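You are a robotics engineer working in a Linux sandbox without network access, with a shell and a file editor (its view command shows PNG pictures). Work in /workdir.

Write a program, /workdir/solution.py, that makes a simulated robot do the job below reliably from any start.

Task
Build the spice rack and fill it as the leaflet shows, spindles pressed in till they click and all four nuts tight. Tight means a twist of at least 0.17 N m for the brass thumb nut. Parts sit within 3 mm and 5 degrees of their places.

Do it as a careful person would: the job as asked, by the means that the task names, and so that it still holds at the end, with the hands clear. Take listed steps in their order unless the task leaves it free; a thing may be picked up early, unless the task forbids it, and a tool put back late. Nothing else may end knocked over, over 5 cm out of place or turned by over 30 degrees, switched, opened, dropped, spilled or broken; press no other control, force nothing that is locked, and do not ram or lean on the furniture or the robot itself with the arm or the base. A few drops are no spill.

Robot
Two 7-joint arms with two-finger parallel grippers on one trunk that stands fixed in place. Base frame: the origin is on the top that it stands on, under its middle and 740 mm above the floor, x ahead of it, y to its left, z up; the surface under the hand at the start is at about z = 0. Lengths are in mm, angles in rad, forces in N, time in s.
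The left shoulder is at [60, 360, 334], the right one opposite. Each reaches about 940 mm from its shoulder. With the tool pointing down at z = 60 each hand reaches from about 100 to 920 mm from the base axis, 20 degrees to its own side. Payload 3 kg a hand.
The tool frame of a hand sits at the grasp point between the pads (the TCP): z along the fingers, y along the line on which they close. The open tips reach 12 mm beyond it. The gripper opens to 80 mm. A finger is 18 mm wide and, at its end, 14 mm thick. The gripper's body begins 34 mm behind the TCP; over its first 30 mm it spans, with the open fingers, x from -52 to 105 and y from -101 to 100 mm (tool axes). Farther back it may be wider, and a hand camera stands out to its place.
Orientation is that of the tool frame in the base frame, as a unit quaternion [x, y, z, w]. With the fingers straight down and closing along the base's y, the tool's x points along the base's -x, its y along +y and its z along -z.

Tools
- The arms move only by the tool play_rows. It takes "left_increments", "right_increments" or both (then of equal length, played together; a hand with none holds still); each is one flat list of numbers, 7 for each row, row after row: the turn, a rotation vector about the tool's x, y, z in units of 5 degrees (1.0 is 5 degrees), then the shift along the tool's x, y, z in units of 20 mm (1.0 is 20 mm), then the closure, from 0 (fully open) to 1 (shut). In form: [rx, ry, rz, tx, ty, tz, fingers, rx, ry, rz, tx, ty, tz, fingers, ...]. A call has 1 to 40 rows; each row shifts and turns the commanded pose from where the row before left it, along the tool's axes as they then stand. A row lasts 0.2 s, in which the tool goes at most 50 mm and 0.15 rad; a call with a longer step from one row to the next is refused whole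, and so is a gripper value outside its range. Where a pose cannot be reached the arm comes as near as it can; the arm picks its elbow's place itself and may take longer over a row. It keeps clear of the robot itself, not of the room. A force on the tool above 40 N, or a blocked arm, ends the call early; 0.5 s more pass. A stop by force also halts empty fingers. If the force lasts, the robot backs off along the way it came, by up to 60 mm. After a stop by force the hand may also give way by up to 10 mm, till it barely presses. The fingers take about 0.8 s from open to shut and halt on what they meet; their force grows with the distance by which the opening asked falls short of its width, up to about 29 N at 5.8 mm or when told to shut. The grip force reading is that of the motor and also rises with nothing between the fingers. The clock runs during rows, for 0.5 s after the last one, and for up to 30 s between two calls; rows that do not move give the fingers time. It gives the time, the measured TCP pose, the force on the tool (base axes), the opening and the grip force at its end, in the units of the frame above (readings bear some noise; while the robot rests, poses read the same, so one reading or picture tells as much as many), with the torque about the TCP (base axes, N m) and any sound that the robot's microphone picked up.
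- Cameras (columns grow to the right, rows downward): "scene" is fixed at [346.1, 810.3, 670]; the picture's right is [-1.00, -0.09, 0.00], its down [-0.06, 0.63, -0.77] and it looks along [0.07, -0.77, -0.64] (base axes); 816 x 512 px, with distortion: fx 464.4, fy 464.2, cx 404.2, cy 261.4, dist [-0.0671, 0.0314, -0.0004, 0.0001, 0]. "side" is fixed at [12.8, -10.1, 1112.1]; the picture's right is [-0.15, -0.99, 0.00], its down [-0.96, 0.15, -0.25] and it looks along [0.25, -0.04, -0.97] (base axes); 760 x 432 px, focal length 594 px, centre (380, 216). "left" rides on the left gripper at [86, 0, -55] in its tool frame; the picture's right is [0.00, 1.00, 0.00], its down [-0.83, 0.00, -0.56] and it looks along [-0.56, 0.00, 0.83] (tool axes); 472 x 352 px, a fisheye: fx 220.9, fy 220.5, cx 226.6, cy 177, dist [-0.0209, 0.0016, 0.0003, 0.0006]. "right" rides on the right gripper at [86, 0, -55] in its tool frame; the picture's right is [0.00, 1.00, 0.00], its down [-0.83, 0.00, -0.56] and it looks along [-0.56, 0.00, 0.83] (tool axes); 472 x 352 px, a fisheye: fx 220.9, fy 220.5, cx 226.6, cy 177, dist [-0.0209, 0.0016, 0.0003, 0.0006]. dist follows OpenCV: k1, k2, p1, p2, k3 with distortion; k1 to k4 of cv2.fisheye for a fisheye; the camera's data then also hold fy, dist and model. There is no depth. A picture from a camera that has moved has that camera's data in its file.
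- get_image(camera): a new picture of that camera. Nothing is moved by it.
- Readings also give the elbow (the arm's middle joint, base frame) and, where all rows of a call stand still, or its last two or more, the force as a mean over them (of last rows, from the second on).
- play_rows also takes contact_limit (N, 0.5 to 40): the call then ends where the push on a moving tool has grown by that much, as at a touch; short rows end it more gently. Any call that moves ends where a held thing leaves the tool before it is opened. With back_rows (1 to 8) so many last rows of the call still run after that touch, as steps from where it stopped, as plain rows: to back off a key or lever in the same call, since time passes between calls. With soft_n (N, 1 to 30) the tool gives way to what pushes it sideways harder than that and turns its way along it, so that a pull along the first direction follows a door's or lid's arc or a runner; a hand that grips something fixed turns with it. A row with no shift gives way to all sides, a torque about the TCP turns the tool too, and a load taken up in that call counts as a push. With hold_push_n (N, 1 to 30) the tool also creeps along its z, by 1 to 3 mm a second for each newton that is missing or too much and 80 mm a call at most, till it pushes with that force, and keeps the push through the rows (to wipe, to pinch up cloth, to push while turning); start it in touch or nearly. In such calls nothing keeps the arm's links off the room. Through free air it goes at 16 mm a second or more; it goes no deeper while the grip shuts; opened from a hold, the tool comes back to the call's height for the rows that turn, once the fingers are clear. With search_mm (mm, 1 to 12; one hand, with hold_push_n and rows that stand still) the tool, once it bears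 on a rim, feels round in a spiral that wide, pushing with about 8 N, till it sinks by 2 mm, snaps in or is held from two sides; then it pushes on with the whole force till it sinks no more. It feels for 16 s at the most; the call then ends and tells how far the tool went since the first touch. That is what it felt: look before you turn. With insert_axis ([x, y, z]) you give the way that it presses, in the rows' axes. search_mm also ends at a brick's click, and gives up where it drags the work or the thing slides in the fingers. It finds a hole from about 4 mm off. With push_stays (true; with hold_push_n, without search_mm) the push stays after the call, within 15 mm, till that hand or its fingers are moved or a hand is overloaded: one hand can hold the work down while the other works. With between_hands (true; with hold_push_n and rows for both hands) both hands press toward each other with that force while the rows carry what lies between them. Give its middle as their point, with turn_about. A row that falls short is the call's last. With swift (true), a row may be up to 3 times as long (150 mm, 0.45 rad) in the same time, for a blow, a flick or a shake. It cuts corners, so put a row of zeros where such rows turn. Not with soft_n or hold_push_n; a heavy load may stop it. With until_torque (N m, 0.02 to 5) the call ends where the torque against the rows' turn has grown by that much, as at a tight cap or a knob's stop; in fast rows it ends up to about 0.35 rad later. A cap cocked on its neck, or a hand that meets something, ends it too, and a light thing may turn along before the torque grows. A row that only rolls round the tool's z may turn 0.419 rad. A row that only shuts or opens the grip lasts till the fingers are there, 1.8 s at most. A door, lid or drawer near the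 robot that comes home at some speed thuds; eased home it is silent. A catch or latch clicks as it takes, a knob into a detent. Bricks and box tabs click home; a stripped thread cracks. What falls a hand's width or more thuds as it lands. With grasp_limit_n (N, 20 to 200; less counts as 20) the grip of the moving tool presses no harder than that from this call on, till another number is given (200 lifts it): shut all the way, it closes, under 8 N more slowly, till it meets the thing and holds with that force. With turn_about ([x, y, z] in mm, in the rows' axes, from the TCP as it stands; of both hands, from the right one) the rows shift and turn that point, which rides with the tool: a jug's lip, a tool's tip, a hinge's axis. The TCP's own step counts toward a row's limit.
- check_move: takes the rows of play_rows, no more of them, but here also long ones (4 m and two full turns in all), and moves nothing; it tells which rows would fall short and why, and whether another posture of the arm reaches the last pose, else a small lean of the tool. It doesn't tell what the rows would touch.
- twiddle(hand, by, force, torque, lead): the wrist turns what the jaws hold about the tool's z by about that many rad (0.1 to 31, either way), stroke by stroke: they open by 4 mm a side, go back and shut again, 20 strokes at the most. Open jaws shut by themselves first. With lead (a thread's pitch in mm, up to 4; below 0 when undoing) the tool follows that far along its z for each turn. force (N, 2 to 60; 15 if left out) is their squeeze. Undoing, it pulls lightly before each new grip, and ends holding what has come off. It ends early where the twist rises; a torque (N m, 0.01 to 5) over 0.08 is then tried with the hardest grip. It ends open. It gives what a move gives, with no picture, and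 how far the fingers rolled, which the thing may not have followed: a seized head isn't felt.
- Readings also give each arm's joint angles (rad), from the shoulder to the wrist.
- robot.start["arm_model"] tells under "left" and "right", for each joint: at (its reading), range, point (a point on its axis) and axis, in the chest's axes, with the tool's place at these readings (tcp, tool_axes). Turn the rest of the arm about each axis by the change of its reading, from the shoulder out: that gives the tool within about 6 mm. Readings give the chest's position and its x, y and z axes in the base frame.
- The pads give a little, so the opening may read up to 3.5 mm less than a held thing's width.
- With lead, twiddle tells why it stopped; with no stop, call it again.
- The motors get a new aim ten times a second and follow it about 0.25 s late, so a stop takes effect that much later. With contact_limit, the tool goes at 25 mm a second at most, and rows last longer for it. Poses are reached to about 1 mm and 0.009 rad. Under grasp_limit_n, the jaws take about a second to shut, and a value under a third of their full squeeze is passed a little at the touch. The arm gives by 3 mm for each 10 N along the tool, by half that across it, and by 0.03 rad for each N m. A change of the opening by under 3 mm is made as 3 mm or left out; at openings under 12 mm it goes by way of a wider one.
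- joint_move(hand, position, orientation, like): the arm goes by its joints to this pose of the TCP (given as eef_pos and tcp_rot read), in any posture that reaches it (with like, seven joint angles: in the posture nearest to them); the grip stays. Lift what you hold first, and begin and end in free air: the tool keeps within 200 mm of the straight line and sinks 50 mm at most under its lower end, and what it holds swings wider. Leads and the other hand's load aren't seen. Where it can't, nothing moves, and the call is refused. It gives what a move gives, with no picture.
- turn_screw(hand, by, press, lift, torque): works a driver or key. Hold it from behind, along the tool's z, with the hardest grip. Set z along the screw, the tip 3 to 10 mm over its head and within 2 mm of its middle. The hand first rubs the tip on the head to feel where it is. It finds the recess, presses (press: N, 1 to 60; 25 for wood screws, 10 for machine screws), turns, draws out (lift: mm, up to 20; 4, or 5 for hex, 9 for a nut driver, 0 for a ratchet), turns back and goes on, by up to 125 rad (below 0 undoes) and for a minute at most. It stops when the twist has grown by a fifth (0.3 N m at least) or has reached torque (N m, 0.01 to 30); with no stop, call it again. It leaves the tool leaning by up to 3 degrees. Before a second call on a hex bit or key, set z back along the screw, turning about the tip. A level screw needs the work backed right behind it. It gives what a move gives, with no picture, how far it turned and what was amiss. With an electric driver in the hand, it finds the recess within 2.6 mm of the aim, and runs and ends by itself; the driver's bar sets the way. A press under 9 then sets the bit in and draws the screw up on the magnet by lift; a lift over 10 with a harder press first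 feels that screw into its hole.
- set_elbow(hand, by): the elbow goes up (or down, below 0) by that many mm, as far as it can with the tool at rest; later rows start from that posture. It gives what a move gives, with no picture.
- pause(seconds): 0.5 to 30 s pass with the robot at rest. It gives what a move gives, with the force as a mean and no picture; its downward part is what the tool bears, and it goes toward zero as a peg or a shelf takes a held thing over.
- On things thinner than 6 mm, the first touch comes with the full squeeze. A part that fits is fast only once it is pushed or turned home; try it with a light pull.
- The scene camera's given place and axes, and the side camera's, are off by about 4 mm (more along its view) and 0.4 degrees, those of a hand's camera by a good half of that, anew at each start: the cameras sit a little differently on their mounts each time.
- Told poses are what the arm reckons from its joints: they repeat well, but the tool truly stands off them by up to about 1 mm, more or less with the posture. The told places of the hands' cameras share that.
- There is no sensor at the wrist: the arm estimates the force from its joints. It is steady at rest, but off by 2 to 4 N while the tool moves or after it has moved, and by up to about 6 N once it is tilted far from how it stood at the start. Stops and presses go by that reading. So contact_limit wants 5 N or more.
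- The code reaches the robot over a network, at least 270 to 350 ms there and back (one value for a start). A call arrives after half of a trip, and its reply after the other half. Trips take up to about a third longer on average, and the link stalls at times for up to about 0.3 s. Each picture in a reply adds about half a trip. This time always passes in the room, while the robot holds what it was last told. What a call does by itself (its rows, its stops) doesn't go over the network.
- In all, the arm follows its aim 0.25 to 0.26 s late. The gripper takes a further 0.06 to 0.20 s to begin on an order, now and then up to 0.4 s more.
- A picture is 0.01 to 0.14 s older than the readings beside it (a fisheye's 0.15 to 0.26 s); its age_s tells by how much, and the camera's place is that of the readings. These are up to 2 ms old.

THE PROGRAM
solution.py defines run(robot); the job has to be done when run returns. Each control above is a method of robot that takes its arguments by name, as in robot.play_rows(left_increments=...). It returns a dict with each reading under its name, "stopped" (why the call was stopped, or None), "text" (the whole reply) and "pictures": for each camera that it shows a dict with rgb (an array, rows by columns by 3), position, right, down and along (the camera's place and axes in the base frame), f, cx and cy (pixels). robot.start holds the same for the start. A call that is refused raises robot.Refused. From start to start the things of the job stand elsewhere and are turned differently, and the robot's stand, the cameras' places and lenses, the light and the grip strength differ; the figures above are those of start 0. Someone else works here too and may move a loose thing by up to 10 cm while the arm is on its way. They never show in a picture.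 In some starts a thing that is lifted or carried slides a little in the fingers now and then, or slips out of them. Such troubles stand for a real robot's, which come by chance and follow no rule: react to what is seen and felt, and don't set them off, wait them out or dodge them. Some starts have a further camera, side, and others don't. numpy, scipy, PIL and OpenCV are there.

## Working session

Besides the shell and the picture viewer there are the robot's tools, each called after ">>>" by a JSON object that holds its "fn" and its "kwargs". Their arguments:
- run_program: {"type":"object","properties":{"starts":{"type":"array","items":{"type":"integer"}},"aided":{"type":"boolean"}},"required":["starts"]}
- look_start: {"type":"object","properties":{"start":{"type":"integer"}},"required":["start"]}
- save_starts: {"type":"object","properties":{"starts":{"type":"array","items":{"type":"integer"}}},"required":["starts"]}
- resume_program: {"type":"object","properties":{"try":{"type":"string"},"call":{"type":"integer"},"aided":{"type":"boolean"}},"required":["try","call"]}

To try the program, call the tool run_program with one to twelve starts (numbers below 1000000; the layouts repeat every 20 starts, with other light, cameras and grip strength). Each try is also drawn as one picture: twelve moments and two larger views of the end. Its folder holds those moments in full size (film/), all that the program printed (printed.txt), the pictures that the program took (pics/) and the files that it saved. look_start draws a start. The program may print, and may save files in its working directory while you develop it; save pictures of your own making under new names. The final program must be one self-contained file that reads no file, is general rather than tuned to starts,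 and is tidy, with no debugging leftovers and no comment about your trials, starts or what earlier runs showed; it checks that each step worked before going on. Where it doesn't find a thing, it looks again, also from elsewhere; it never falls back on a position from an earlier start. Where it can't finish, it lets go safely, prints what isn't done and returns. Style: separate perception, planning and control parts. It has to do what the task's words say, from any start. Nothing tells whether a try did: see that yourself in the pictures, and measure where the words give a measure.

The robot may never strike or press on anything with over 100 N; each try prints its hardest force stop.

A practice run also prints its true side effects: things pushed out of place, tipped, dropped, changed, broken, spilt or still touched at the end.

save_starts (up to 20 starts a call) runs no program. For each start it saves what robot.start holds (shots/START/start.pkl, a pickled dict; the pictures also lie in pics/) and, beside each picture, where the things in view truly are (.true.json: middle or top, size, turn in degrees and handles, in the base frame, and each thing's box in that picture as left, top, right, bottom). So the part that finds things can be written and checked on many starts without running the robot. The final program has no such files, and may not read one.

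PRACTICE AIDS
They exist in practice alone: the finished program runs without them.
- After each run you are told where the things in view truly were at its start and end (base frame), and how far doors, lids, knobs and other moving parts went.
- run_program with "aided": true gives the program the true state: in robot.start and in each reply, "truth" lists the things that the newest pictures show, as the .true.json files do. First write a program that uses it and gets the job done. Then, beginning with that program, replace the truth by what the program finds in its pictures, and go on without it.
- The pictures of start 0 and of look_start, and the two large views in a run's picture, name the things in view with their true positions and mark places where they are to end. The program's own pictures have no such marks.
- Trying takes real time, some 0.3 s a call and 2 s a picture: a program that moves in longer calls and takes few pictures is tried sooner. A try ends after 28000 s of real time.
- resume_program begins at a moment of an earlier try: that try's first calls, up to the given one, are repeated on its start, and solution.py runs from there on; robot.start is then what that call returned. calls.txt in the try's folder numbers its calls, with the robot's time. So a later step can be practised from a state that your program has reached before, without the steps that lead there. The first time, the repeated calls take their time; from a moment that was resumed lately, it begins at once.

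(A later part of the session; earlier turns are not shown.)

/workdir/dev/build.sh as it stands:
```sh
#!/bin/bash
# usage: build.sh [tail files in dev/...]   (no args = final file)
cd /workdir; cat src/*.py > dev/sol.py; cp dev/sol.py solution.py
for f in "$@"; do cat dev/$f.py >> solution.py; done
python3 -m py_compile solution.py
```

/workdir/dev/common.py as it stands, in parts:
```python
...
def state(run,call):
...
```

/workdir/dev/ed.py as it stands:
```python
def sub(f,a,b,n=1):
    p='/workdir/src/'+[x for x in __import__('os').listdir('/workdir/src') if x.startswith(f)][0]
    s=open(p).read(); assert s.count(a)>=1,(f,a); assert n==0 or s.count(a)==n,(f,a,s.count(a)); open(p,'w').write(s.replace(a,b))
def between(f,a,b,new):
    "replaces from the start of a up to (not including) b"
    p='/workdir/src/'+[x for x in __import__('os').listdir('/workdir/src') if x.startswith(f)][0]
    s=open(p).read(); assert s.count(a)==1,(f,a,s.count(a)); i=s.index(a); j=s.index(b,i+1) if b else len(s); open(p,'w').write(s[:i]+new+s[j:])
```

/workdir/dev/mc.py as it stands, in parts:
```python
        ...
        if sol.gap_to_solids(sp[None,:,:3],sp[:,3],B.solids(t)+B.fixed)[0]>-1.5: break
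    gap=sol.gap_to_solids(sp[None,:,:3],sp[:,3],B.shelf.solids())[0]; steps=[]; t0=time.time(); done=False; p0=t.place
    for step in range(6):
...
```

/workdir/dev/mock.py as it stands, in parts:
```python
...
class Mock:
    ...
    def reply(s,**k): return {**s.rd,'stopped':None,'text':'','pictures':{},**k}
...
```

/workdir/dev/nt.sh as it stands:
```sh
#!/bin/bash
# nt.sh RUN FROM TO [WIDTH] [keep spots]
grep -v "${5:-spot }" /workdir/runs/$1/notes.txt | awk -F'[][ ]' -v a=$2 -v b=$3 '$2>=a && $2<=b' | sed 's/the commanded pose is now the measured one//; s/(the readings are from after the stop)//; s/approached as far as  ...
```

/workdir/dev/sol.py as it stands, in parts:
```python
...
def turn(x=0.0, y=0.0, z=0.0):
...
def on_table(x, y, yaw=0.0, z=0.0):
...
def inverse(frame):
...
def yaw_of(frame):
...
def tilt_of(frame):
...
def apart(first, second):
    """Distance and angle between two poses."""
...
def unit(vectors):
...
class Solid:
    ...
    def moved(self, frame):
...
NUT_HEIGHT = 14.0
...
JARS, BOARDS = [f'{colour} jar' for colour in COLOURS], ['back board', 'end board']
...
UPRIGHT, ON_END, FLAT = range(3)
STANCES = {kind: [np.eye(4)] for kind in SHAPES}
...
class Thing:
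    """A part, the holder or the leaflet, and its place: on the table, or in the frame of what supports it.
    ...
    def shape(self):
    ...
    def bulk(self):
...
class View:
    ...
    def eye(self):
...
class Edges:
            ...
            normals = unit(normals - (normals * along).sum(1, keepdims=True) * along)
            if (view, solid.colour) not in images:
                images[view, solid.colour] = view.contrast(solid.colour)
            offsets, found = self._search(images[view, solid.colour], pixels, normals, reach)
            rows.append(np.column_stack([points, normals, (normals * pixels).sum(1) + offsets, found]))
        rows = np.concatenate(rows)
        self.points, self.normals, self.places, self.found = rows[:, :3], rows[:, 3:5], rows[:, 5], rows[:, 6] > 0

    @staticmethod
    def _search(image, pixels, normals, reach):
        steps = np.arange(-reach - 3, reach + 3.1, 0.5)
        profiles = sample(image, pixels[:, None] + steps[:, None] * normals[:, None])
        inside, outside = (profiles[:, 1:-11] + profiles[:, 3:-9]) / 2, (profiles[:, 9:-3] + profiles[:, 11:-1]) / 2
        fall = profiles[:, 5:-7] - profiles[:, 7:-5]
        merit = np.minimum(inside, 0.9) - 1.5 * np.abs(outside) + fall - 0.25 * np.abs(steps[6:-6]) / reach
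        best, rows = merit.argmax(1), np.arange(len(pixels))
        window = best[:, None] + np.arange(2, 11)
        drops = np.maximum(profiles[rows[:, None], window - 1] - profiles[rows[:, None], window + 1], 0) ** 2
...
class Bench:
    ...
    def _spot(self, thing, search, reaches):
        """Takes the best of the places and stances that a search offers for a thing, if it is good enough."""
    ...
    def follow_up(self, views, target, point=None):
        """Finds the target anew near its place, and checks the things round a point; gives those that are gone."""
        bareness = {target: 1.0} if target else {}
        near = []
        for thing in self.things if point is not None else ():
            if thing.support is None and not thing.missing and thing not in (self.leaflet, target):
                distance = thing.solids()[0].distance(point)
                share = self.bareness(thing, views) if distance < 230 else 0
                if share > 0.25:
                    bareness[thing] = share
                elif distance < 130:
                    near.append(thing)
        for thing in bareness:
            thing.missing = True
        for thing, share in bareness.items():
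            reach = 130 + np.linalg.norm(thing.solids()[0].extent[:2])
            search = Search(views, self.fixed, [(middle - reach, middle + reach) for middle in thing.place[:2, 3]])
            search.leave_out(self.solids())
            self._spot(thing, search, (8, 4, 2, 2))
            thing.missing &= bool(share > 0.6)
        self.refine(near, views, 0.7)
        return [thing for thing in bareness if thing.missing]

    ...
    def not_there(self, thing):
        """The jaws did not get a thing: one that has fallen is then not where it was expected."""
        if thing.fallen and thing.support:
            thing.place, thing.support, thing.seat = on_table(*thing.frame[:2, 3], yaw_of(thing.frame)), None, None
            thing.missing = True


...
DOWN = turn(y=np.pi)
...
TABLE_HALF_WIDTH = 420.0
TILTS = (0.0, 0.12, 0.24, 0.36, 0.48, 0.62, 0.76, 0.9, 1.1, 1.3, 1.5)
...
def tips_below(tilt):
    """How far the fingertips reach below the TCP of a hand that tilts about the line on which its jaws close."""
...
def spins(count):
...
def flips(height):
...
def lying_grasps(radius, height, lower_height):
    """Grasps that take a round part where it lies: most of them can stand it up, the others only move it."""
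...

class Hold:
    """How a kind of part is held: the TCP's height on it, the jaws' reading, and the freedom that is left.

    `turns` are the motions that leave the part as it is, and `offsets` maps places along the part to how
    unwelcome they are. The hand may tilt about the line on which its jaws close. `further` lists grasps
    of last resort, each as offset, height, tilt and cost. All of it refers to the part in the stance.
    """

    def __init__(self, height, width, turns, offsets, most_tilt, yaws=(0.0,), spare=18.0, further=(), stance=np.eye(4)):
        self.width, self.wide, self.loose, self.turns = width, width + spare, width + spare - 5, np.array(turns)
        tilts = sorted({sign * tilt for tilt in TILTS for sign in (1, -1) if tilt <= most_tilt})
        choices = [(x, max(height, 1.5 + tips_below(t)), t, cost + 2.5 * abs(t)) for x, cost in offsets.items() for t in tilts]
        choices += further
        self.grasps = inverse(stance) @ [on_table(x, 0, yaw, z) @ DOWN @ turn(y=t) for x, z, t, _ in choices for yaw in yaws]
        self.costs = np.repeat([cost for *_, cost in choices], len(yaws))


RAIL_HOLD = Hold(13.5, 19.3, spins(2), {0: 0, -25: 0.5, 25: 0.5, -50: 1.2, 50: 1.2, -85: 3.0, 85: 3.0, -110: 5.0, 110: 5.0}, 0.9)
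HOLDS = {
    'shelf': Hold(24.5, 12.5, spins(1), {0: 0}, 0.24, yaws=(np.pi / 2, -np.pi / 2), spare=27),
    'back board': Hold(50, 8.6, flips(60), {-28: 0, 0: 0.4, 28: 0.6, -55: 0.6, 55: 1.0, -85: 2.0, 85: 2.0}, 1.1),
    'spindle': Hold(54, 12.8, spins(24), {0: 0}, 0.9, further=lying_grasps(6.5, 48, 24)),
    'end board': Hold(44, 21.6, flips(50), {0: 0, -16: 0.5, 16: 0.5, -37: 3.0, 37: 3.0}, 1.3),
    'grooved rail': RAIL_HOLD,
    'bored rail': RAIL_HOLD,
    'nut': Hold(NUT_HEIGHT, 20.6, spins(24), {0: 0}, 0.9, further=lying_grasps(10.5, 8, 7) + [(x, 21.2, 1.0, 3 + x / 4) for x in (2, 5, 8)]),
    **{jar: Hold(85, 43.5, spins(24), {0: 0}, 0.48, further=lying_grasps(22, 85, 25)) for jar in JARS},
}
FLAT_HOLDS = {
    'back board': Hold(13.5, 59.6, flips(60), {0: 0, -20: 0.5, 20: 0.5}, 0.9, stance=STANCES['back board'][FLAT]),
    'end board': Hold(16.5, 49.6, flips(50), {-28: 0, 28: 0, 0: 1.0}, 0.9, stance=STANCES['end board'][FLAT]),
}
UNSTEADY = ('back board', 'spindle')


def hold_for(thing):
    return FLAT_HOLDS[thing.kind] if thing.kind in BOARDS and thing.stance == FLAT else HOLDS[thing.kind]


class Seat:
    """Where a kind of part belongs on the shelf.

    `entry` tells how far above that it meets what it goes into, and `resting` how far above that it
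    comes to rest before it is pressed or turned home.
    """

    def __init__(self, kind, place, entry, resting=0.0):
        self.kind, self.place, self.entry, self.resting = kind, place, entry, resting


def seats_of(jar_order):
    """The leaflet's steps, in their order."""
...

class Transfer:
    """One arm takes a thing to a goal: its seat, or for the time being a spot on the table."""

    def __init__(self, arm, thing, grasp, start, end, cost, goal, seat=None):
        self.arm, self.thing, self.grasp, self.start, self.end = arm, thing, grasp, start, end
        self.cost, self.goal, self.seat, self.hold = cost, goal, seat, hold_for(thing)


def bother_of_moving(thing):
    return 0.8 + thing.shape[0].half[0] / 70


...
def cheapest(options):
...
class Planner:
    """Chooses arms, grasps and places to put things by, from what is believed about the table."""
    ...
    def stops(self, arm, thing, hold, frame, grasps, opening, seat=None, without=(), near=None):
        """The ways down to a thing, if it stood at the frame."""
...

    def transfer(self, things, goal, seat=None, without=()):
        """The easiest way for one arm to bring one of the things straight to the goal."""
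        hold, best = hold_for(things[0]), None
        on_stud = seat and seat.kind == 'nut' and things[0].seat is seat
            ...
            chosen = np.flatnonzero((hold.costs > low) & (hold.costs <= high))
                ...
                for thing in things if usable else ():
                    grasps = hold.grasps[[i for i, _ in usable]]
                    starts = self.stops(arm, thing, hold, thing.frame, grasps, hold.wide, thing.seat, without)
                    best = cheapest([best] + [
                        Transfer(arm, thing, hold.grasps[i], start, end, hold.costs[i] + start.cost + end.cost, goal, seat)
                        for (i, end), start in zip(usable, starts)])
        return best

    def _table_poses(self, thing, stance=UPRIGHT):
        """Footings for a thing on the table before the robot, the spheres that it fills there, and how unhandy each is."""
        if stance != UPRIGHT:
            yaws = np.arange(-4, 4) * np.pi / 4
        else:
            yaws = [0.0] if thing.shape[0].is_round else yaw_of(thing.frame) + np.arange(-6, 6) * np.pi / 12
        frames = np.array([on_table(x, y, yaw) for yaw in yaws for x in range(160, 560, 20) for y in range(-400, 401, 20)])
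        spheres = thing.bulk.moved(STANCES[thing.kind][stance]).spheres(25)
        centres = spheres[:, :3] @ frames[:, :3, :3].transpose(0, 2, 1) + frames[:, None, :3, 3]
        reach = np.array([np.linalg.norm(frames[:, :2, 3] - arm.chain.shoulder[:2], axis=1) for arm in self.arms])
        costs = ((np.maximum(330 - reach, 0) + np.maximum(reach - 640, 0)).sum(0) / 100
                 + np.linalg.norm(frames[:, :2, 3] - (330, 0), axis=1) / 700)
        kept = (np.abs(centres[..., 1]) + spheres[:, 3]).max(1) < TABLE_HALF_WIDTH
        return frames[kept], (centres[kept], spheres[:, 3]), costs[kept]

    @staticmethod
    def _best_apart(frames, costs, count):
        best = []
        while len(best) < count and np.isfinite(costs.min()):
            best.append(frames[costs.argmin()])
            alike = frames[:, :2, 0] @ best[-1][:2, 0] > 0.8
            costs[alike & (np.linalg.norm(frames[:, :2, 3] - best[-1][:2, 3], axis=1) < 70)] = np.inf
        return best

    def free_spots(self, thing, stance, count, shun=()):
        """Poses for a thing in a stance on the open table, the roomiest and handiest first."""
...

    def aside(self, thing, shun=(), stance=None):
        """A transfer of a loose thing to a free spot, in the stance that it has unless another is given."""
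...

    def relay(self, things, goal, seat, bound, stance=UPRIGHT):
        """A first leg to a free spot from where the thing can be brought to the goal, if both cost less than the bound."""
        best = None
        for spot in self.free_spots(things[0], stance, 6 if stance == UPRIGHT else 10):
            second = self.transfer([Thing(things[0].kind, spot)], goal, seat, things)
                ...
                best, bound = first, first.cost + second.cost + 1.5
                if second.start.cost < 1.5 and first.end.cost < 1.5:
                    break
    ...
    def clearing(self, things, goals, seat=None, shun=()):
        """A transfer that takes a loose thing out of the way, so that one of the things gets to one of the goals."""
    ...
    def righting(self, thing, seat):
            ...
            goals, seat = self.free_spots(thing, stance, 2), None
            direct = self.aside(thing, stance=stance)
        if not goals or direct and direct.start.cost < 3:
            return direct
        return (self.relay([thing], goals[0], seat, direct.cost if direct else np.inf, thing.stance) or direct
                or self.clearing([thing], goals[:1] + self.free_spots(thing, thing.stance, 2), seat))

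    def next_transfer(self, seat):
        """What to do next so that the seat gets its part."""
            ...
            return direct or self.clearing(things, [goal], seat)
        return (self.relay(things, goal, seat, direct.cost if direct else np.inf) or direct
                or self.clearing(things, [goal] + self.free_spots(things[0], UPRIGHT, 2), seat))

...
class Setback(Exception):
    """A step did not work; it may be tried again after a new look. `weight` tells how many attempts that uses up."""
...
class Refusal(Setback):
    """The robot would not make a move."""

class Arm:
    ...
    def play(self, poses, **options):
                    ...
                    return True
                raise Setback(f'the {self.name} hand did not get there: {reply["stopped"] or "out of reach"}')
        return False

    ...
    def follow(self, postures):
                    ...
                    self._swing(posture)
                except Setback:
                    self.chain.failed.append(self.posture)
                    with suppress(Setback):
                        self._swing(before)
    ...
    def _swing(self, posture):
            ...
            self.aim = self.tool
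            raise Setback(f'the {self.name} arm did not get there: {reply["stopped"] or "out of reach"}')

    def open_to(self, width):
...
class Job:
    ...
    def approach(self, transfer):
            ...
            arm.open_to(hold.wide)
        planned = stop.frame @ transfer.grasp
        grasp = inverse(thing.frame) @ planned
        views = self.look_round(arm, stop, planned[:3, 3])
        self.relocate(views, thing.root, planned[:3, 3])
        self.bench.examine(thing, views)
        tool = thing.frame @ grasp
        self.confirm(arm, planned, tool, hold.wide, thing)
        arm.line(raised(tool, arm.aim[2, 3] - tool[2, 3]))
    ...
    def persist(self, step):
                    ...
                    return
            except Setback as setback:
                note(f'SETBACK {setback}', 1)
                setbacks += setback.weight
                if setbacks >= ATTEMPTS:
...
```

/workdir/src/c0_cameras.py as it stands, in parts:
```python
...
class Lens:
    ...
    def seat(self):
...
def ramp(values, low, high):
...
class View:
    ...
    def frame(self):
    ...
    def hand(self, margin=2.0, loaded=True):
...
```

```bash
cd /workdir; grep -h "end board by\|hardship" runs/022_start31/notes.txt | head; dev/nt.sh 027_start52 60 900 150 | grep -v "TRUE\|  down\|  grip\| load z\|twiddle\| nut [0-9]\|pushed\|  board\|heard: snap\|heard: thud$" | cut -c1-140 | head -70
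```

```text
[54 106s] hardship inf
[66 140s] down [0.6 0.1 0.1]
[68 143s] spindle by right cost 0.2 stance 0 tilt 0.0>0.0 x 0
[80 168s] grip 12.8 miss [ 0.1 -0. -0.1]
[84 178s] INJECT spindle at [500. 60. 170.]
[87 183s] SETBACK the spindle slipped out of the jaws
[117 232s] spindle by left cost 0.7 stance 0 tilt 0.1>0.1 x 0
[129 276s] grip 12.7 miss [0.5 0.5 0. ]
[139 296s] down [-0.4 -0.6 9.2]
[140 313s] play_rows: the left tool went since the first touch: [4.6, -0.9, -2.9]
[140 313s] felt [-3.6 -4. 6.1]
[143 319s] spindle by left cost 0.2 stance 0 tilt 0.0>0.0 x 0
[152 359s] grip 12.7 miss [-0.4 -0.5 0.3]
[162 379s] down [0.4 0. 1.4]
[165 384s] SETBACK no hand gets the spindle to its place
[165 384s] GAVE UP spindle: no hand gets the spindle to its place
[165 384s] end board by right cost 3.2 stance 0 tilt 0.2>0.2 x 16
[178 441s] grip 21.6 miss [-0.5 -0.1 -0.1]
[179 443s] play_rows: stopped in row 4 (right hand): the held thing left the tool; 
[179 443s] SETBACK the right hand did not get there: stopped in row 4 (right hand): the held thing left the tool; 
[210 495s] end board by left cost 3.4 stance 0 tilt 0.0>0.0 x 37
[222 524s] grip 21.6 miss [-0.1 0.1 0.3]
[233 546s] down [-0.6 0.4 -0. ]
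[235 549s] end board by right cost 3.1 stance 0 tilt 0.0>0.0 x 37
[248 583s] grip 21.6 miss [0.1 0.3 0.2]
[261 611s] down [-0.7 -0.5 0.1]
[263 614s] grooved rail by left cost 1.3 stance 0 tilt 0.2>0.2 x 0
[276 642s] grip 19.1 miss [-0.7 0.4 0.5]
[288 665s] down [-0.1 -0.2 -0.1]
[290 668s] bored rail by left cost 1.5 stance 0 tilt 0.4>0.4 x 0
[300 687s] grip 19.4 miss [ 0.5 -0.1 -0.8]
[310 705s] down [-0.7 0. 18.9]
[311 724s] play_rows: the left tool went since the first touch: [-1.8, -2.9, -2.6]
[311 724s] felt [ 2.9 -1.4 -2.7]
[313 728s] nut by left cost 0.1 stance 0 tilt 0.0>0.0 x 0
[322 745s] grip 0.0
[322 745s] SETBACK the jaws did not close on the nut
[324 749s] nut by right cost 0.1 stance 0 tilt 0.0>0.0 x 0
[334 769s] SETBACK the way down is not as planned
[334 769s] nut by right cost 0.2 stance 0 tilt 0.0>0.0 x 0
[341 785s] grip 21.0 miss [ 0.1 -0. 0.4]
[352 806s] down [ 0.2 -0.1 9.3]
[353 824s] play_rows: the right tool went since the first touch: [0.1, 0.1, -0.4]
[353 824s] felt [ 0.9 -0.6 5.4]
[362 1001s] nut by right cost 0.7 stance 0 tilt 0.0>0.0 x 0
[374 1024s] grip 20.4 miss [-0.4 -0.2 0. ]
[379 1040s] INJECT nut at [420. -79. 140.]
[382 1044s] SETBACK the nut slipped out of the jaws
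[411 1092s] nut by right cost 0.1 stance 0 tilt 0.0>0.0 x 0
[424 1123s] grip 19.8 miss [-0.1 -0.2 -0.3]
[432 1136s] SETBACK the way down is not as planned
[442 1157s] down [-0.1 0.5 6. ]
[451 1332s] nut by right cost 1.4 stance 0 tilt 0.5>0.5 x 0 to [420. -80.]
[461 1353s] grip 19.7 miss [ 0.1 -0.2 -0.1]
[472 1375s] down [ 0.3 -0.3 0.3]
[474 1378s] nut by left cost 0.1 stance 0 tilt 0.0>0.0 x 0
[488 1411s] grip 19.8 miss [-0.3 0. -0.2]
[499 1430s] down [-0.1 -0.4 6.3]
[508 1597s] yellow jar by right cost 0.8 stance 0 tilt 0.0>0.0 x 0 to [ 460. -100.]
[523 1656s] grip 43.1 miss [-0.6 -0.4 -0.1]
[536 1682s] down [-0.3 0.6 -0.1]
[538 1685s] nut by left cost 7.7 stance 0 tilt 0.9>0.9 x 0 to [440. 220.]
[545 1712s] REFUSED joint_move it found no way there; nothing moved
[546 1719s] play_rows: left hand out of reach, : row 30 (row 30: the arm would meet the robot's body; short by 4.0 mm and 0.017 rad)
[547 1721s] SETBACK the left hand did not get there: out of reach
[547 1721s] nut by left cost 7.8 stance 0 tilt 0.9>0.9 x 0 to [440. 220.]
[548 1721s] REFUSED joint_move it found no way there; nothing moved
[549 1743s] play_rows: left hand out of reach, : row 30 (row 30: the arm would meet the robot's body; short by 5.0 mm and 0.035 rad)
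[550 1745s] SETBACK the left hand did not get there: out of reach
[550 1745s] nut by left cost 7.9 stance 0 tilt 0.9>0.9 x 0 to [440. 220.]
[552 1763s] REFUSED joint_move it found no way there; nothing moved
```

```bash
cd /workdir; dev/nt.sh 027_start52 125 143 150 xxx; dev/nt.sh 027_start52 296 341 150 xxx
```

```text
[126 268s] spot holder 0 0.57 0.95 [ 378. -264.]
[126 268s] spot holder 0 0.43 0.43 [ 387. -258.]
[126 268s] spot holder 0 0.42 0.95 [ 378. -264.]
[126 268s] spot holder 0 0.57 0.96 [ 378. -264.]
[129 276s] grip 12.7 miss [0.5 0.5 0. ]
[136 288s] TRUE held spindle [ 0.7 -0.5 0.3] tilt 0
[136 288s] load z 4.2 pitch -6.0 0.85>0.91 n116
[136 288s] spot shelf 0 0.95 0.95 [287. 40.]
[136 288s] spot shelf 0 0.92 0.95 [287. 40.]
[136 288s] spot shelf 0 0.85 0.58 [288. 16.]
[136 288s] spot shelf 0 0.95 0.95 [287. 40.]
[136 288s] TRUE shelf [ 0.5 -0.4 0.5] tilt 0 yaw -0.4
[139 296s] down [-0.4 -0.6 9.2]
[140 313s] play_rows: the left tool went since the first touch: [4.6, -0.9, -2.9]
[140 313s] felt [-3.6 -4. 6.1]
[141 316s] play_rows: heard: snap
[141 316s] pushed 0.0
[143 319s] spindle by left cost 0.2 stance 0 tilt 0.0>0.0 x 0
[297 678s] spot bored rail 0 0.99 1.00 [339. 399.]
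[297 678s] spot bored rail 0 0.89 0.86 [353. 398.]
[297 678s] spot bored rail 0 0.88 0.84 [324. 399.]
[297 678s] spot bored rail 0 0.99 1.00 [339. 399.]
[297 678s] TRUE bored rail [ 0.9 -0.1 0. ] tilt 0 yaw -0.6
[300 687s] grip 19.4 miss [ 0.5 -0.1 -0.8]
[307 698s] TRUE held bored rail [-1. -0.3 -0.1] tilt 0 yaw -0.6
[307 698s] load z 0.4 pitch -0.1 0.33>1.00 n46
[307 698s] spot shelf 0 0.87 0.99 [290. 40.]
[307 698s] TRUE shelf [0.2 0.5 0.5] tilt 0 yaw -0.6
[310 705s] down [-0.7 0. 18.9]
[311 724s] play_rows: the left tool went since the first touch: [-1.8, -2.9, -2.6]
[311 724s] felt [ 2.9 -1.4 -2.7]
[313 728s] nut by left cost 0.1 stance 0 tilt 0.0>0.0 x 0
[319 736s] spot nut 0 1.00 0.77 [447. 229.]
[319 736s] spot nut 0 1.00 0.78 [447. 229.]
[322 745s] grip 0.0
[322 745s] SETBACK the jaws did not close on the nut
[324 749s] nut by right cost 0.1 stance 0 tilt 0.0>0.0 x 0
[334 769s] spot nut 0 1.00 0.89 [479. 166.]
[334 769s] SETBACK the way down is not as planned
[334 769s] nut by right cost 0.2 stance 0 tilt 0.0>0.0 x 0
[338 777s] spot nut 0 1.00 0.91 [479. 166.]
[341 785s] grip 21.0 miss [ 0.1 -0. 0.4]
```

```bash
cd /workdir; for r in runs/02[2-7]*; do grep -m1 -H "hardest press" $r/notes.txt | cut -c6-200; done; grep -c "leant" runs/02[2-7]*/notes.txt | grep -v ":0"; dev/nt.sh 027_start52 552 650 200 | cut -c1-170 | head -40
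```

```text
025_start19/notes.txt:[492 1586s]     play_rows: the left forearm leant on something, up to 46 N | hardest press of base, trunk or arm so far: 44 N | stopped in row 3 (left hand): the arm was blo
runs/025_start19/notes.txt:6
runs/027_start51/notes.txt:5
[552 1763s] REFUSED joint_move it found no way there; nothing moved
[553 1767s] play_rows: left hand out of reach, : row 15 (row 15: the arm would meet the robot's body; short by 4.0 mm and 0.0 rad)
[554 1768s] SETBACK the left hand did not get there: out of reach
[554 1768s] nut by left cost 7.9 stance 0 tilt 0.9>0.9 x 0 to [440. 220.]
[556 1786s] REFUSED joint_move it found no way there; nothing moved
[561 1794s] TRUE nut [ 0.3 -0.4 0.5] tilt 0
[564 1803s] grip 20.5 miss [-0. -0. -0.7]
[571 1815s] TRUE held nut [-0.7 -0.5 -0.1] tilt 0
[571 1815s] load z 1.6 pitch 0.0 0.77>1.00 n25
[574 1824s] down [ 0.1 0. -0.1]
[576 1827s] nut by right cost 0.1 stance 0 tilt 0.0>0.0 x 0
[586 1846s] TRUE nut [ 0.6 -0.3 0.5] tilt 0
[589 1854s] grip 19.8 miss [0.3 0. 0.8]
[597 1867s] TRUE held nut [ 0.2 -0. 0.5] tilt 0
[597 1867s] load z 0.4 pitch 0.0 0.59>1.00 n30
[597 1867s] TRUE shelf [ 2.7 -0.9 0.5] tilt 0 yaw 1.3
[600 1875s] down [ 0.7 -0.1 10.1]
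[601 1892s] play_rows: the right tool went since the first touch: [0.0, 0.0, -4.5]
[601 1892s] felt [ 0.5 -0.3 5.3]
[603 1954s] twiddle: rolled: 16.005 | strokes: 7
[603 1954s] nut 16.0 [ 1.1 -1.7 0.5]
[605 2017s] twiddle: rolled: 16.005 | strokes: 7
[605 2017s] nut 16.0 [ 1.6 -2.3 0.4]
[607 2054s] twiddle: rolled: 5.637 | strokes: 5 | stopped: torque
[607 2054s] nut 5.6 [ 1.1 0. -0. ]
[609 2068s] twiddle: rolled: 0.017 | strokes: 2 | stopped: torque
[610 2070s] red jar by left cost 0.6 stance 0 tilt 0.0>0.0 x 0
[620 2091s] TRUE red jar [0.3 0. 0. ] tilt 0
[623 2100s] grip 43.5 miss [0.2 0.2 0.7]
[631 2112s] TRUE held red jar [-0.1 0.4 0.3] tilt 0
[631 2112s] load z 0.6 pitch -0.0 0.00>1.00 n17
[631 2112s] TRUE shelf [-0.1 -0. 0.5] tilt 0 yaw -0.5
[634 2124s] down [ 0.3 -0. 0.2]
[636 2127s] yellow jar by right cost 0.4 stance 0 tilt 0.0>0.0 x 0
[644 2141s] TRUE yellow jar [ 0.5 -0.5 0. ] tilt 0
[647 2150s] grip 43.1 miss [ 0. -0. 0.1]
[649 2152s] play_rows: stopped in row 1 (right hand): the held thing left the tool; 
[649 2152s] SETBACK the right hand did not get there: stopped in row 1 (right hand): the held thing left the tool; grep: runs/023_start5/notes.txt: No such file or directory
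grep: runs/024_start5/notes.txt: No such file or directory
grep: runs/026_start13/notes.txt: No such file or directory
```

```bash
cd /workdir/dev; python3 - <<'E'
from ed import *
between('f',"class Hold:","class Seat:",'''class Hold:
    """How a kind of part is held: the TCP's height on it, the jaws' reading, and the freedom that is left.

    `turns` are the motions that leave the part as it is, and `offsets` maps places along the part to how
    unwelcome they are. The hand may tilt about the line on which its jaws close. `further` lists grasps
    of last resort, each as offset, height, tilt and cost. Jaws that come down askew by one of the `skews`
    swing the part into line as they close. All of it refers to the part in the stance.
    """

    def __init__(self, height, width, turns, offsets, most_tilt, yaws=(0.0,), skews=(0.0,), spare=18.0, further=(),
                 stance=np.eye(4)):
        self.width, self.wide, self.loose, self.turns = width, width + spare, width + min(spare - 5, 22), np.array(turns)
        tilts = sorted({sign * tilt for tilt in TILTS for sign in (1, -1) if tilt <= most_tilt})
        choices = [(x, max(height, 1.5 + tips_below(t)), t, cost + 2.5 * abs(t)) for x, cost in offsets.items() for t in tilts]
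        choices = list(itertools.product(choices + list(further), yaws, skews))
        self.costs = np.array([cost + abs(skew) for (*_, cost), _, skew in choices])
        self.approaches, self.grasps = (
            inverse(stance) @ [on_table(x, 0, yaw + share * skew, z) @ DOWN @ turn(y=t) for (x, z, t, _), yaw, skew in choices]
            for share in (1, 0))


ACROSS = (np.pi / 2, -np.pi / 2)
RAIL_HOLD = Hold(13.5, 19.3, spins(2), {0: 0, -25: 0.5, 25: 0.5, -50: 1.2, 50: 1.2, -85: 3.0, 85: 3.0, -110: 5.0, 110: 5.0}, 0.9)
HOLDS = {
    'shelf': Hold(24.5, 12.5, spins(1), {0: 0}, 0.24, yaws=ACROSS, spare=27),
    'back board': Hold(50, 8.6, flips(60), {-28: 0, 0: 0.4, 28: 0.6, -55: 0.6, 55: 1.0, -85: 2.0, 85: 2.0}, 1.1),
    'spindle': Hold(54, 12.8, spins(24), {0: 0}, 0.9, further=lying_grasps(6.5, 48, 24)),
    'end board': Hold(44, 21.6, flips(50), {0: 0, -16: 0.5, 16: 0.5, -37: 3.0, 37: 3.0}, 1.3),
    'grooved rail': RAIL_HOLD,
    'bored rail': RAIL_HOLD,
    'nut': Hold(NUT_HEIGHT, 20.6, spins(24), {0: 0}, 0.9, further=lying_grasps(10.5, 8, 7) + [(x, 21.2, 1.0, 3 + x / 4) for x in (2, 5, 8)]),
    **{jar: Hold(85, 43.5, spins(24), {0: 0}, 0.48, further=lying_grasps(22, 85, 25)) for jar in JARS},
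}
FLAT_HOLDS = {
    'back board': Hold(13.5, 59.6, flips(60), {0: 0, -20: 0.5, 20: 0.5}, 0.9, stance=STANCES['back board'][FLAT]),
    'end board': Hold(16.5, 49.6, flips(50), {-28: 0, 28: 0, 0: 1.0}, 0.9, stance=STANCES['end board'][FLAT]),
}
SKEW_HOLD = Hold(44, 21.6, flips(50), {0: 3, -25: 3.5, 25: 3.5}, 0.76, skews=(0.4, -0.4, 0.75, -0.75), spare=42)
LYING_HOLDS = {
    'spindle': [Hold(6.5, 67.5, spins(2), {0: 3}, 0.62, yaws=ACROSS, spare=12, stance=STANCES['spindle'][ON_END]),
                Hold(6.5, 12.8, spins(2), {0: 3, -20: 3.5, 20: 3.5}, 0.62, yaws=(0, np.pi), skews=(0.35, -0.35, 0.7, -0.7),
                     spare=32, stance=STANCES['spindle'][ON_END])],
    'nut': [Hold(10.5, 16.6, spins(2), {0: 3}, 0.76, yaws=ACROSS, stance=STANCES['nut'][ON_END])],
    **{jar: [Hold(30, 43.5, spins(2), {0: 3, -30: 3.5, 30: 3.5}, 0.76, yaws=(0, np.pi), skews=(0, 0.3, -0.3, 0.6, -0.6),
                  spare=36, stance=STANCES[jar][ON_END])] for jar in JARS},
}
UNSTEADY = ('back board', 'spindle')


def hold_for(thing):
    return FLAT_HOLDS[thing.kind] if thing.kind in BOARDS and thing.stance == FLAT else HOLDS[thing.kind]


def rough_holds(thing):
    """Holds that only serve to get a thing out of a tight place."""
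    if thing.stance == UPRIGHT:
        return [SKEW_HOLD] if thing.kind == 'end board' else []
    return LYING_HOLDS.get(thing.kind, [])


''')
between('f',"class Transfer:","def bother_of",'''class Transfer:
    """One arm takes a thing by one of a hold's grasps to a goal: its seat, or for the time being a spot on the table."""

    def __init__(self, arm, thing, hold, index, start, end, goal, seat):
        self.arm, self.thing, self.hold, self.start, self.end, self.goal, self.seat = arm, thing, hold, start, end, goal, seat
        self.approach, self.grasp, self.cost = hold.approaches[index], hold.grasps[index], hold.costs[index] + start.cost + end.cost


''')
sub('f',"def transfer(self, things, goal, seat=None, without=()):","def transfer(self, things, goal, seat=None, without=(), hold=None):")
sub('f',"hold, best = hold_for(things[0]), None","hold, best = hold or hold_for(things[0]), None")
sub('f','''                    grasps = hold.grasps[[i for i, _ in usable]]
                    starts = self.stops(arm, thing, hold, thing.frame, grasps, hold.wide, thing.seat, without)
                    best = cheapest([best] + [
                        Transfer(arm, thing, hold.grasps[i], start, end, hold.costs[i] + start.cost + end.cost, goal, seat)
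                        for (i, end), start in zip(usable, starts)])
''','''                    approaches = hold.approaches[[i for i, _ in usable]]
                    starts = self.stops(arm, thing, hold, thing.frame, approaches, hold.wide, thing.seat, without)
                    best = cheapest([best] + [Transfer(arm, thing, hold, i, start, end, goal, seat)
                                              for (i, end), start in zip(usable, starts)])
''')
between('f',"    def aside(self","    def relay(",'''    def aside(self, thing, shun=(), stance=None, holds=None):
        """A transfer of a loose thing to a free spot, in the stance that it has unless another is given."""
        spots, options = self.free_spots(thing, thing.stance if stance is None else stance, 5, shun), []
        for hold in [hold_for(thing), *rough_holds(thing)] if holds is None else holds:
            for spot in spots:
                options.append(self.transfer([thing], spot, hold=hold))
                if options[-1] and options[-1].end.cost < 1.5:
                    break
            if any(option and option.cost < 5 for option in options):
                break
        return cheapest(options)

    def eased(self, transfer, things):
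        """The transfer, unless it is hard to begin and a rough hold gets one of the things into the open more easily."""
        if transfer and transfer.start.cost < 3:
            return transfer
        return cheapest([transfer] + [self.aside(thing, holds=rough_holds(thing)) for thing in things])

''')
sub('f',"direct = self.aside(thing, stance=stance)","direct = self.aside(thing, stance=stance, holds=[hold_for(thing)])")
sub('f','''        return (self.relay([thing], goals[0], seat, direct.cost if direct else np.inf, thing.stance) or direct
                or self.clearing(''','''        return (self.eased(self.relay([thing], goals[0], seat, direct.cost if direct else np.inf, thing.stance) or direct, [thing])
                or self.clearing(''')
sub('f','''        return (self.relay(things, goal, seat, direct.cost if direct else np.inf) or direct
''','''        return (self.eased(self.relay(things, goal, seat, direct.cost if direct else np.inf) or direct, things)
''')
sub('h','''        planned = stop.frame @ transfer.grasp
        grasp = inverse(thing.frame) @ planned
''','''        planned = stop.frame @ transfer.approach
''')
sub('h',"        tool = thing.frame @ grasp\n","        tool = min(thing.frame @ hold.turns @ transfer.approach, key=lambda variant: apart(variant, planned)[1])\n")
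sub('h','''    except Setback:
        arm.chain.failed.append(stop.postures[1])
''','''    except Setback as setback:
        arm.chain.failed += [stop.postures[1]] * (3 if isinstance(setback, Refusal) else 1)
''')
sub('g','''                raise Setback(f'the {self.name} hand did not get there: {reply["stopped"] or "out of reach"}')
''','''                raise self._failure(reply)
''')
sub('g','''            raise Setback(f'the {self.name} arm did not get there: {reply["stopped"] or "out of reach"}')
''','''            raise self._failure(reply)

    def _failure(self, reply):
        if reply['stopped']:
            return Setback(f'the {self.name} arm did not get there: {reply["stopped"]}')
        return Refusal(f'a pose was out of reach of the {self.name} arm')
''')
sub('g','"""The robot would not make a move."""','"""The robot would not make a move, or not all of it."""')
sub('c2','''            self._spot(thing, search, (8, 4, 2, 2))
''','''            stance = thing.stance
            self._spot(thing, search, (8, 4, 2, 2))
            thing.fallen &= thing.stance == stance
''')
sub('c2','''        """The jaws did not get a thing: one that has fallen is then not where it was expected."""
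        if thing.fallen and thing.support:
''','''        """The jaws did not get a thing: its stance is then in doubt, and one that has fallen is not back in its berth."""
        if thing.support is None:
            thing.fallen = len(STANCES[thing.kind]) > 1
        elif thing.fallen:
''')
E
./build.sh devlog inject; cat > t51.py <<'E'
from common import *
import sol,time
B,vs,t,A=state('027_start51',283)
P=sol.Planner(list(A.values()),B); seat=sol.seats_of(sol.COLOURS)[5]
t0=time.time(); tr=P.next_transfer(seat); print(tr.arm.name,tr.cost,tr.start.cost,tr.end.cost,tr.hold.wide,np.round(tr.approach,2),np.round(tr.start.postures,2),time.time()-t0)
E
python3 t51.py; (ONLY=2,5,11,26,33 V=1 timeout 560 python3 mc.py jar 40 0 > o1.txt 2>&1 & ONLY=5,6,15,19,23,29 V=1 timeout 560 python3 mc.py spindle 40 0 > o2.txt 2>&1; wait); cat o1.txt o2.txt
```

```text
right 7.659056246309999 2.231079413572515 1.2279768327374834 63.6 [[-0.91 -0.39 -0.11 25.  ]
 [-0.39  0.92 -0.05  0.  ]
 [ 0.12  0.   -0.99 44.  ]
 [ 0.    0.    0.    1.  ]] [[ 0.72  0.87  0.75  1.46 -0.53  1.14  0.92]
 [ 0.77  1.04  0.66  1.43 -0.61  0.99  0.94]] 2.7774229049682617
2 start53 701 [ 183. -416.] rack 200 leaf 200 hold 200 base 135 ['7', '2', '0'] OK 26s
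5 start46 808 [  67. -210.] rack 200 leaf 200 hold 200 base 150 [] FAIL 42s
11 start15 452 [236. -92.] rack 6 leaf 200 hold 74 base 253 ['5', '2', '0'] OK 25s
26 start17 524 [ 201. -190.] rack -1 leaf 200 hold 200 base 221 [] FAIL 28s
33 start48 832 [ 219. -178.] rack 53 leaf 200 hold 200 base 242 ['4', '2', '0'] OK 21s
jar 3 of 5
5 start45 76 [ 392. -237.] rack 11 leaf 140 hold 200 base 354 ['9', '8', '5', '5', '5', '5'] FAIL 50s
6 start40 122 [ 167. -354.] rack 200 leaf 200 hold 1 base 107 ['spindle0'] FAIL 81s
15 start45 98 [ 304. -424.] rack 200 leaf 200 hold 5 base 252 ['7', '7', '7', '8', '5', '5'] FAIL 62s
19 start19 104 [338. -98.] rack 73 leaf 200 hold 5 base 352 ['5', '4', '4', '4', '4', '4'] FAIL 69s
23 start41 133 [ 167. -409.] rack 200 leaf 200 hold 1 base 117 ['spindle1'] FAIL 46s
29 start46 274 [ 378. -191.] rack 200 leaf 200 hold 6 base 361 ['5', '4', '4', '4', '4', '4'] FAIL 59s
spindle 0 of 6
```

```bash
cd /workdir/dev; sed -i 's/^    gap=sol.gap_to_solids/    if os.environ.get("HOOK"): exec(open(os.environ["HOOK"]).read()); continue\n    gap=sol.gap_to_solids/' mc.py; cat > hk.py <<'E'
H=sol.HOLDS[k]; goal=B.shelf.frame@seat.place
print(run,call,'shelf',np.round(B.shelf.frame[:2,3]),np.round(np.degrees(sol.yaw_of(B.shelf.frame))),'seat',seat.place[:3,3],[(x.kind,x.place[0,3]) for x in B.things if x.support is B.shelf])
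idx=np.flatnonzero(H.costs>1.7)
for arm in J.arms:
    E=J.planner.stops(arm,t,H,goal,H.grasps[idx],H.loose,seat)
    print(arm.name,[(round(sol.tilt_of(sol.DOWN@H.grasps[i]),1),int(H.grasps[i][2,3]),round(e.cost,1)) for i,e in zip(idx,E) if np.isfinite(e.cost)][::2])
for spot in J.planner.free_spots(t,1,10):
    tr=J.planner.transfer([sol.Thing(k,spot)],goal,seat,[t])
    print(np.round(spot[:2,3]),np.round(np.degrees(np.arctan2(spot[1,2],spot[0,2]))),tr and (round(tr.cost,1),round(tr.start.cost,1)),end='; ')
print()
E
HOOK=hk.py ONLY=5,19,29 python3 mc.py spindle 40 0 | sed 's/np.float64//g'
```

```text
025_start45 76 shelf [ 305. -175.] 92.0 seat [-56. -38.   8.] [('back board', (0.0))]
left [((0.9), 54, (1.0)), ((0.8), 54, (0.6)), ((0.6), 61, (0.1)), ((0.8), 58, (0.4)), ((0.9), 55, (0.6)), ((1.1), 52, (1.7))]
right [((0.9), 54, (0.8)), ((0.8), 54, (0.5)), ((0.6), 61, (0.2)), ((0.8), 58, (0.3)), ((0.9), 55, (0.3)), ((1.1), 52, (1.3))]
[160. -46.] -90.0 None; [136. -16.] -45.0 None; [ 160. -114.] 90.0 None; [184. -64.] 135.0 None; [184. -36.] -135.0 None; [126. -60.] 0.0 None; [136. -84.] 45.0 None; [194. -60.] -180.0 None; [346. 160.] 0.0 None; [494.   0.] -180.0 ((4.8), (2.1)); 
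025_start19 104 shelf [325. 129.] -87.0 seat [  0. -38.   8.] [('back board', (0.0)), ('spindle', (-56.0))]
left [((0.9), 54, (1.2)), ((0.8), 54, (0.6)), ((0.6), 61, (0.3)), ((0.8), 58, (0.2)), ((0.9), 55, (0.6)), ((1.1), 52, (2.7))]
right [((0.9), 54, (6.5)), ((0.8), 54, (0.5)), ((0.6), 61, (0.1)), ((0.8), 58, (0.4)), ((0.9), 55, (6.2))]
[214. -40.] -180.0 None; [146. -40.] 0.0 None; [224. -64.] 135.0 None; [156. -64.] 45.0 None; [176. -16.] -45.0 None; [204. -16.] -135.0 None; [160. -74.] 90.0 None; [160.  14.] -90.0 None; [440. 126.] 90.0 None; [386. -60.] 0.0 None; 
027_start46 274 shelf [350. 147.] 98.0 seat [-56. -38.   8.] [('back board', (0.0)), ('spindle', (0.0))]
left [((0.8), 54, (1.3)), ((0.6), 61, (0.1)), ((0.8), 58, (0.6))]
right [((0.8), 54, (1.0)), ((0.6), 61, (0.1)), ((0.8), 58, (0.2))]
[240.  94.] -90.0 None; [240.  26.] 90.0 None; [186.  40.] 0.0 None; [196.  36.] 45.0 None; [254.  40.] -180.0 None; [244.  84.] -135.0 None; [264.  16.] 135.0 None; [216.  64.] -45.0 None; [ 254. -140.] -180.0 None; [ 186. -140.] 0.0 ((4.5), (2.2)); 
spindle 0 of 0
```

```bash
cd /workdir/dev; python3 - <<'E'
from ed import *
between('f',"    def _table_poses(","    @staticmethod\n    def _best_apart",'''    def _table_poses(self, thing, stance=UPRIGHT):
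        """Footings for a thing on the table before the robot, the spheres that it fills there, and how unhandy each is.

        A toppled part is best laid with its top towards a shoulder, and with room there for a leaning hand.
        """
        top = STANCES[thing.kind][stance][:3, 2] * (1, 1, 0)
        spheres = thing.bulk.moved(STANCES[thing.kind][stance]).spheres(25)
        if stance != UPRIGHT:
            yaws = np.arange(-4, 4) * np.pi / 4
            spheres = np.vstack([spheres, [(*(85 * top + side * np.cross(top, (0, 0, 70)))[:2], 85, 18) for side in (-1, 0, 1)]])
        else:
            yaws = [0.0] if thing.shape[0].is_round else yaw_of(thing.frame) + np.arange(-6, 6) * np.pi / 12
        frames = np.array([on_table(x, y, yaw) for yaw in yaws for x in range(160, 560, 20) for y in range(-400, 401, 20)])
        centres = spheres[:, :3] @ frames[:, :3, :3].transpose(0, 2, 1) + frames[:, None, :3, 3]
        ways = np.array([arm.chain.shoulder[:2] - frames[:, :2, 3] for arm in self.arms])
        reach = np.linalg.norm(ways, axis=-1)
        costs = ((np.maximum(330 - reach, 0) + np.maximum(reach - 640, 0)).sum(0) / 100
                 + np.linalg.norm(frames[:, :2, 3] - (330, 0), axis=1) / 700
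                 - 0.8 * ((unit(ways) * (frames[:, :2, :3] @ top)).sum(-1) * ramp(reach, 300, 450)).max(0))
        kept = (np.abs(centres[..., 1]) + spheres[:, 3]).max(1) < TABLE_HALF_WIDTH
        return frames[kept], (centres[kept], spheres[:, 3]), costs[kept]

''')
sub('f',"6 if stance == UPRIGHT else 10):","6 if stance == UPRIGHT else 25):")
sub('f',"if second.start.cost < 1.5 and first.end.cost < 1.5:","if max(second.start.cost, first.end.cost) < (1.5 if stance == UPRIGHT else 2.5):")
E
./build.sh devlog inject; HOOK=hk.py ONLY=5,19,29 python3 mc.py spindle 40 0 | sed 's/np.float64//g' | grep -v "^left\|^right"; (V=1 timeout 500 python3 mc.py jar 24 1 > o1.txt 2>&1 & ONLY=5,6,15,19,23,29,30,31,32,33,34,35,36,37,38,39 V=1 timeout 500 python3 mc.py spindle 40 0 > o2.txt 2>&1; wait); cut -d' ' -f1,2,6- o1.txt o2.txt
```

```text
025_start45 76 shelf [ 305. -175.] 92.0 seat [-56. -38.   8.] [('back board', (0.0))]
[424. 164.] -135.0 ((4.1), (1.3)); [414. 160.] -180.0 ((3.0), (0.5)); [404. 116.] 135.0 ((2.8), (0.2)); [540.  66.] 90.0 ((2.9), (0.4)); [524. 116.] 135.0 ((2.8), (0.2)); [494. 160.] -180.0 ((3.1), (0.5)); [ 400. -114.] 90.0 ((4.1), (1.6)); [424. -44.] 135.0 None; [400. -46.] -90.0 None; [380. 106.] 90.0 ((2.6), (0.1)); 
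025_start19 104 shelf [325. 129.] -87.0 seat [  0. -38.   8.] [('back board', (0.0)), ('spindle', (-56.0))]
[564. -56.] -135.0 ((2.7), (0.3)); [304. -84.] 135.0 ((4.9), (2.7)); [ 260. -174.] 90.0 ((2.7), (0.2)); [364. -36.] -135.0 None; [236. -36.] -45.0 ((4.2), (1.8)); [254. -20.] -180.0 None; [420.  14.] -90.0 ((2.6), (0.1)); [240. -74.] 90.0 None; [464.   4.] -135.0 ((4.0), (1.7)); [554. -80.] -180.0 None; 
027_start46 274 shelf [350. 147.] 98.0 seat [-56. -38.   8.] [('back board', (0.0)), ('spindle', (0.0))]
[260.  54.] -90.0 ((3.0), (0.1)); [284. -24.] 135.0 ((3.1), (0.7)); [ 240. -174.] 90.0 ((2.5), (0.2)); [284.  44.] -135.0 None; [200.  94.] -90.0 None; [314. -40.] -180.0 None; [ 284. -144.] 135.0 None; [304. -36.] -135.0 ((3.8), (0.9)); [ 394. -260.] -180.0 ((10.4), (8.0)); [ 216. -124.] 45.0 None; 
spindle 0 of 0
0 start40 -473.] rack 200 leaf 200 hold 200 base 414 ['3', '0'] OK 2s
1 start40 -254.] rack 60 leaf 200 hold 24 base 291 ['4', '3', '0'] OK 13s
2 start45 -403.] rack 51 leaf 200 hold 25 base 171 ['7', '3', '0'] OK 11s
3 start18 27. -111.] rack 200 leaf 200 hold 200 base 114 ['4', '3', '0'] OK 11s
4 start43 -554.] rack 200 leaf 200 hold 200 base 485 ['3', '0'] OK 1s
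5 start48 -630.] rack 200 leaf 200 hold 200 base 277 ['2', '0'] OK 1s
6 start47 -210.] rack 200 leaf 87 hold 19 base 371 ['5', '0'] OK 8s
7 start47 59.] rack 5 leaf 200 hold 200 base 201 [] FAIL 52s
8 start13 -324.] rack 105 leaf 200 hold 200 base 154 ['7', '3', '0'] OK 61s
9 start17 83. -168.] rack 88 leaf 200 hold 200 base 187 ['4', '0'] OK 2s
10 start16 -655.] rack 200 leaf 200 hold 200 base 344 ['2', '1'] OK 1s
11 start50 -420.] rack 200 leaf 200 hold 69 base 172 ['7', '3', '0'] OK 11s
12 start48 rack 200 leaf 200 hold 200 base 492 ['2', '1'] OK 1s
13 start17 -213.] rack 35 leaf 200 hold 200 base 179 ['6', '3', '0'] OK 10s
14 start48 rack 61 leaf 31 hold 200 base 495 ['3', '2', '1'] OK 8s
15 start17 rack 45 leaf 200 hold 200 base 286 ['2', '0'] OK 2s
16 start43 -276.] rack 200 leaf 109 hold 200 base 345 ['3', '0'] OK 1s
17 start47 rack 87 leaf 19 hold 200 base 491 ['3', '0'] OK 2s
18 start18 rack 54 leaf 200 hold 56 base 178 ['4', '3', '0'] OK 11s
19 start15 rack 59 leaf 200 hold 200 base 154 ['5', '0'] OK 1s
20 start17 -244.] rack 49 leaf 123 hold 200 base 351 ['4', '0'] OK 1s
21 start43 -156.] rack 200 leaf 200 hold 200 base 162 ['7', '4', '1'] OK 12s
22 start13 -275.] rack 70 leaf 200 hold 200 base 206 ['3', '0'] OK 2s
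23 start13 rack 69 leaf 112 hold 200 base 392 ['2', '0'] OK 2s
jar 23
5 start45 -237.] rack 11 leaf 140 hold 200 base 354 ['6', '3'] OK 20s
6 start40 -354.] rack 200 leaf 200 hold 1 base 107 ['spindle0'] FAIL 137s
15 start45 -424.] rack 200 leaf 200 hold 5 base 252 ['8', '3'] OK 21s
19 start19 rack 73 leaf 200 hold 5 base 352 ['4', '4'] OK 25s
23 start41 -409.] rack 200 leaf 200 hold 1 base 117 ['spindle1'] FAIL 69s
29 start46 -191.] rack 200 leaf 200 hold 6 base 361 ['4', '3'] OK 23s
30 start43 -297.] rack 200 leaf 200 hold 200 base 279 ['4'] OK 1s
31 start13 -366.] rack 200 leaf 200 hold 2 base 364 ['6', '3'] OK 21s
32 start40 rack 10 leaf 200 hold 200 base 172 ['4', '3'] OK 6s
33 start47 53.] rack 70 leaf 200 hold 200 base 154 ['4', '8'] OK 8s
34 start41 17.] rack 200 leaf 54 hold 200 base 383 ['4', '3'] OK 7s
35 start41  8.] rack 200 leaf 144 hold 200 base 264 ['4'] OK 1s
36 start42 46.] rack 61 leaf 165 hold 200 base 374 ['black jar0', '2'] OK 35s
37 start48 -506.] rack 200 leaf 200 hold 21 base 301 ['5', '3'] OK 5s
38 start41 rack 200 leaf 70 hold 200 base 337 ['3'] OK 1s
```

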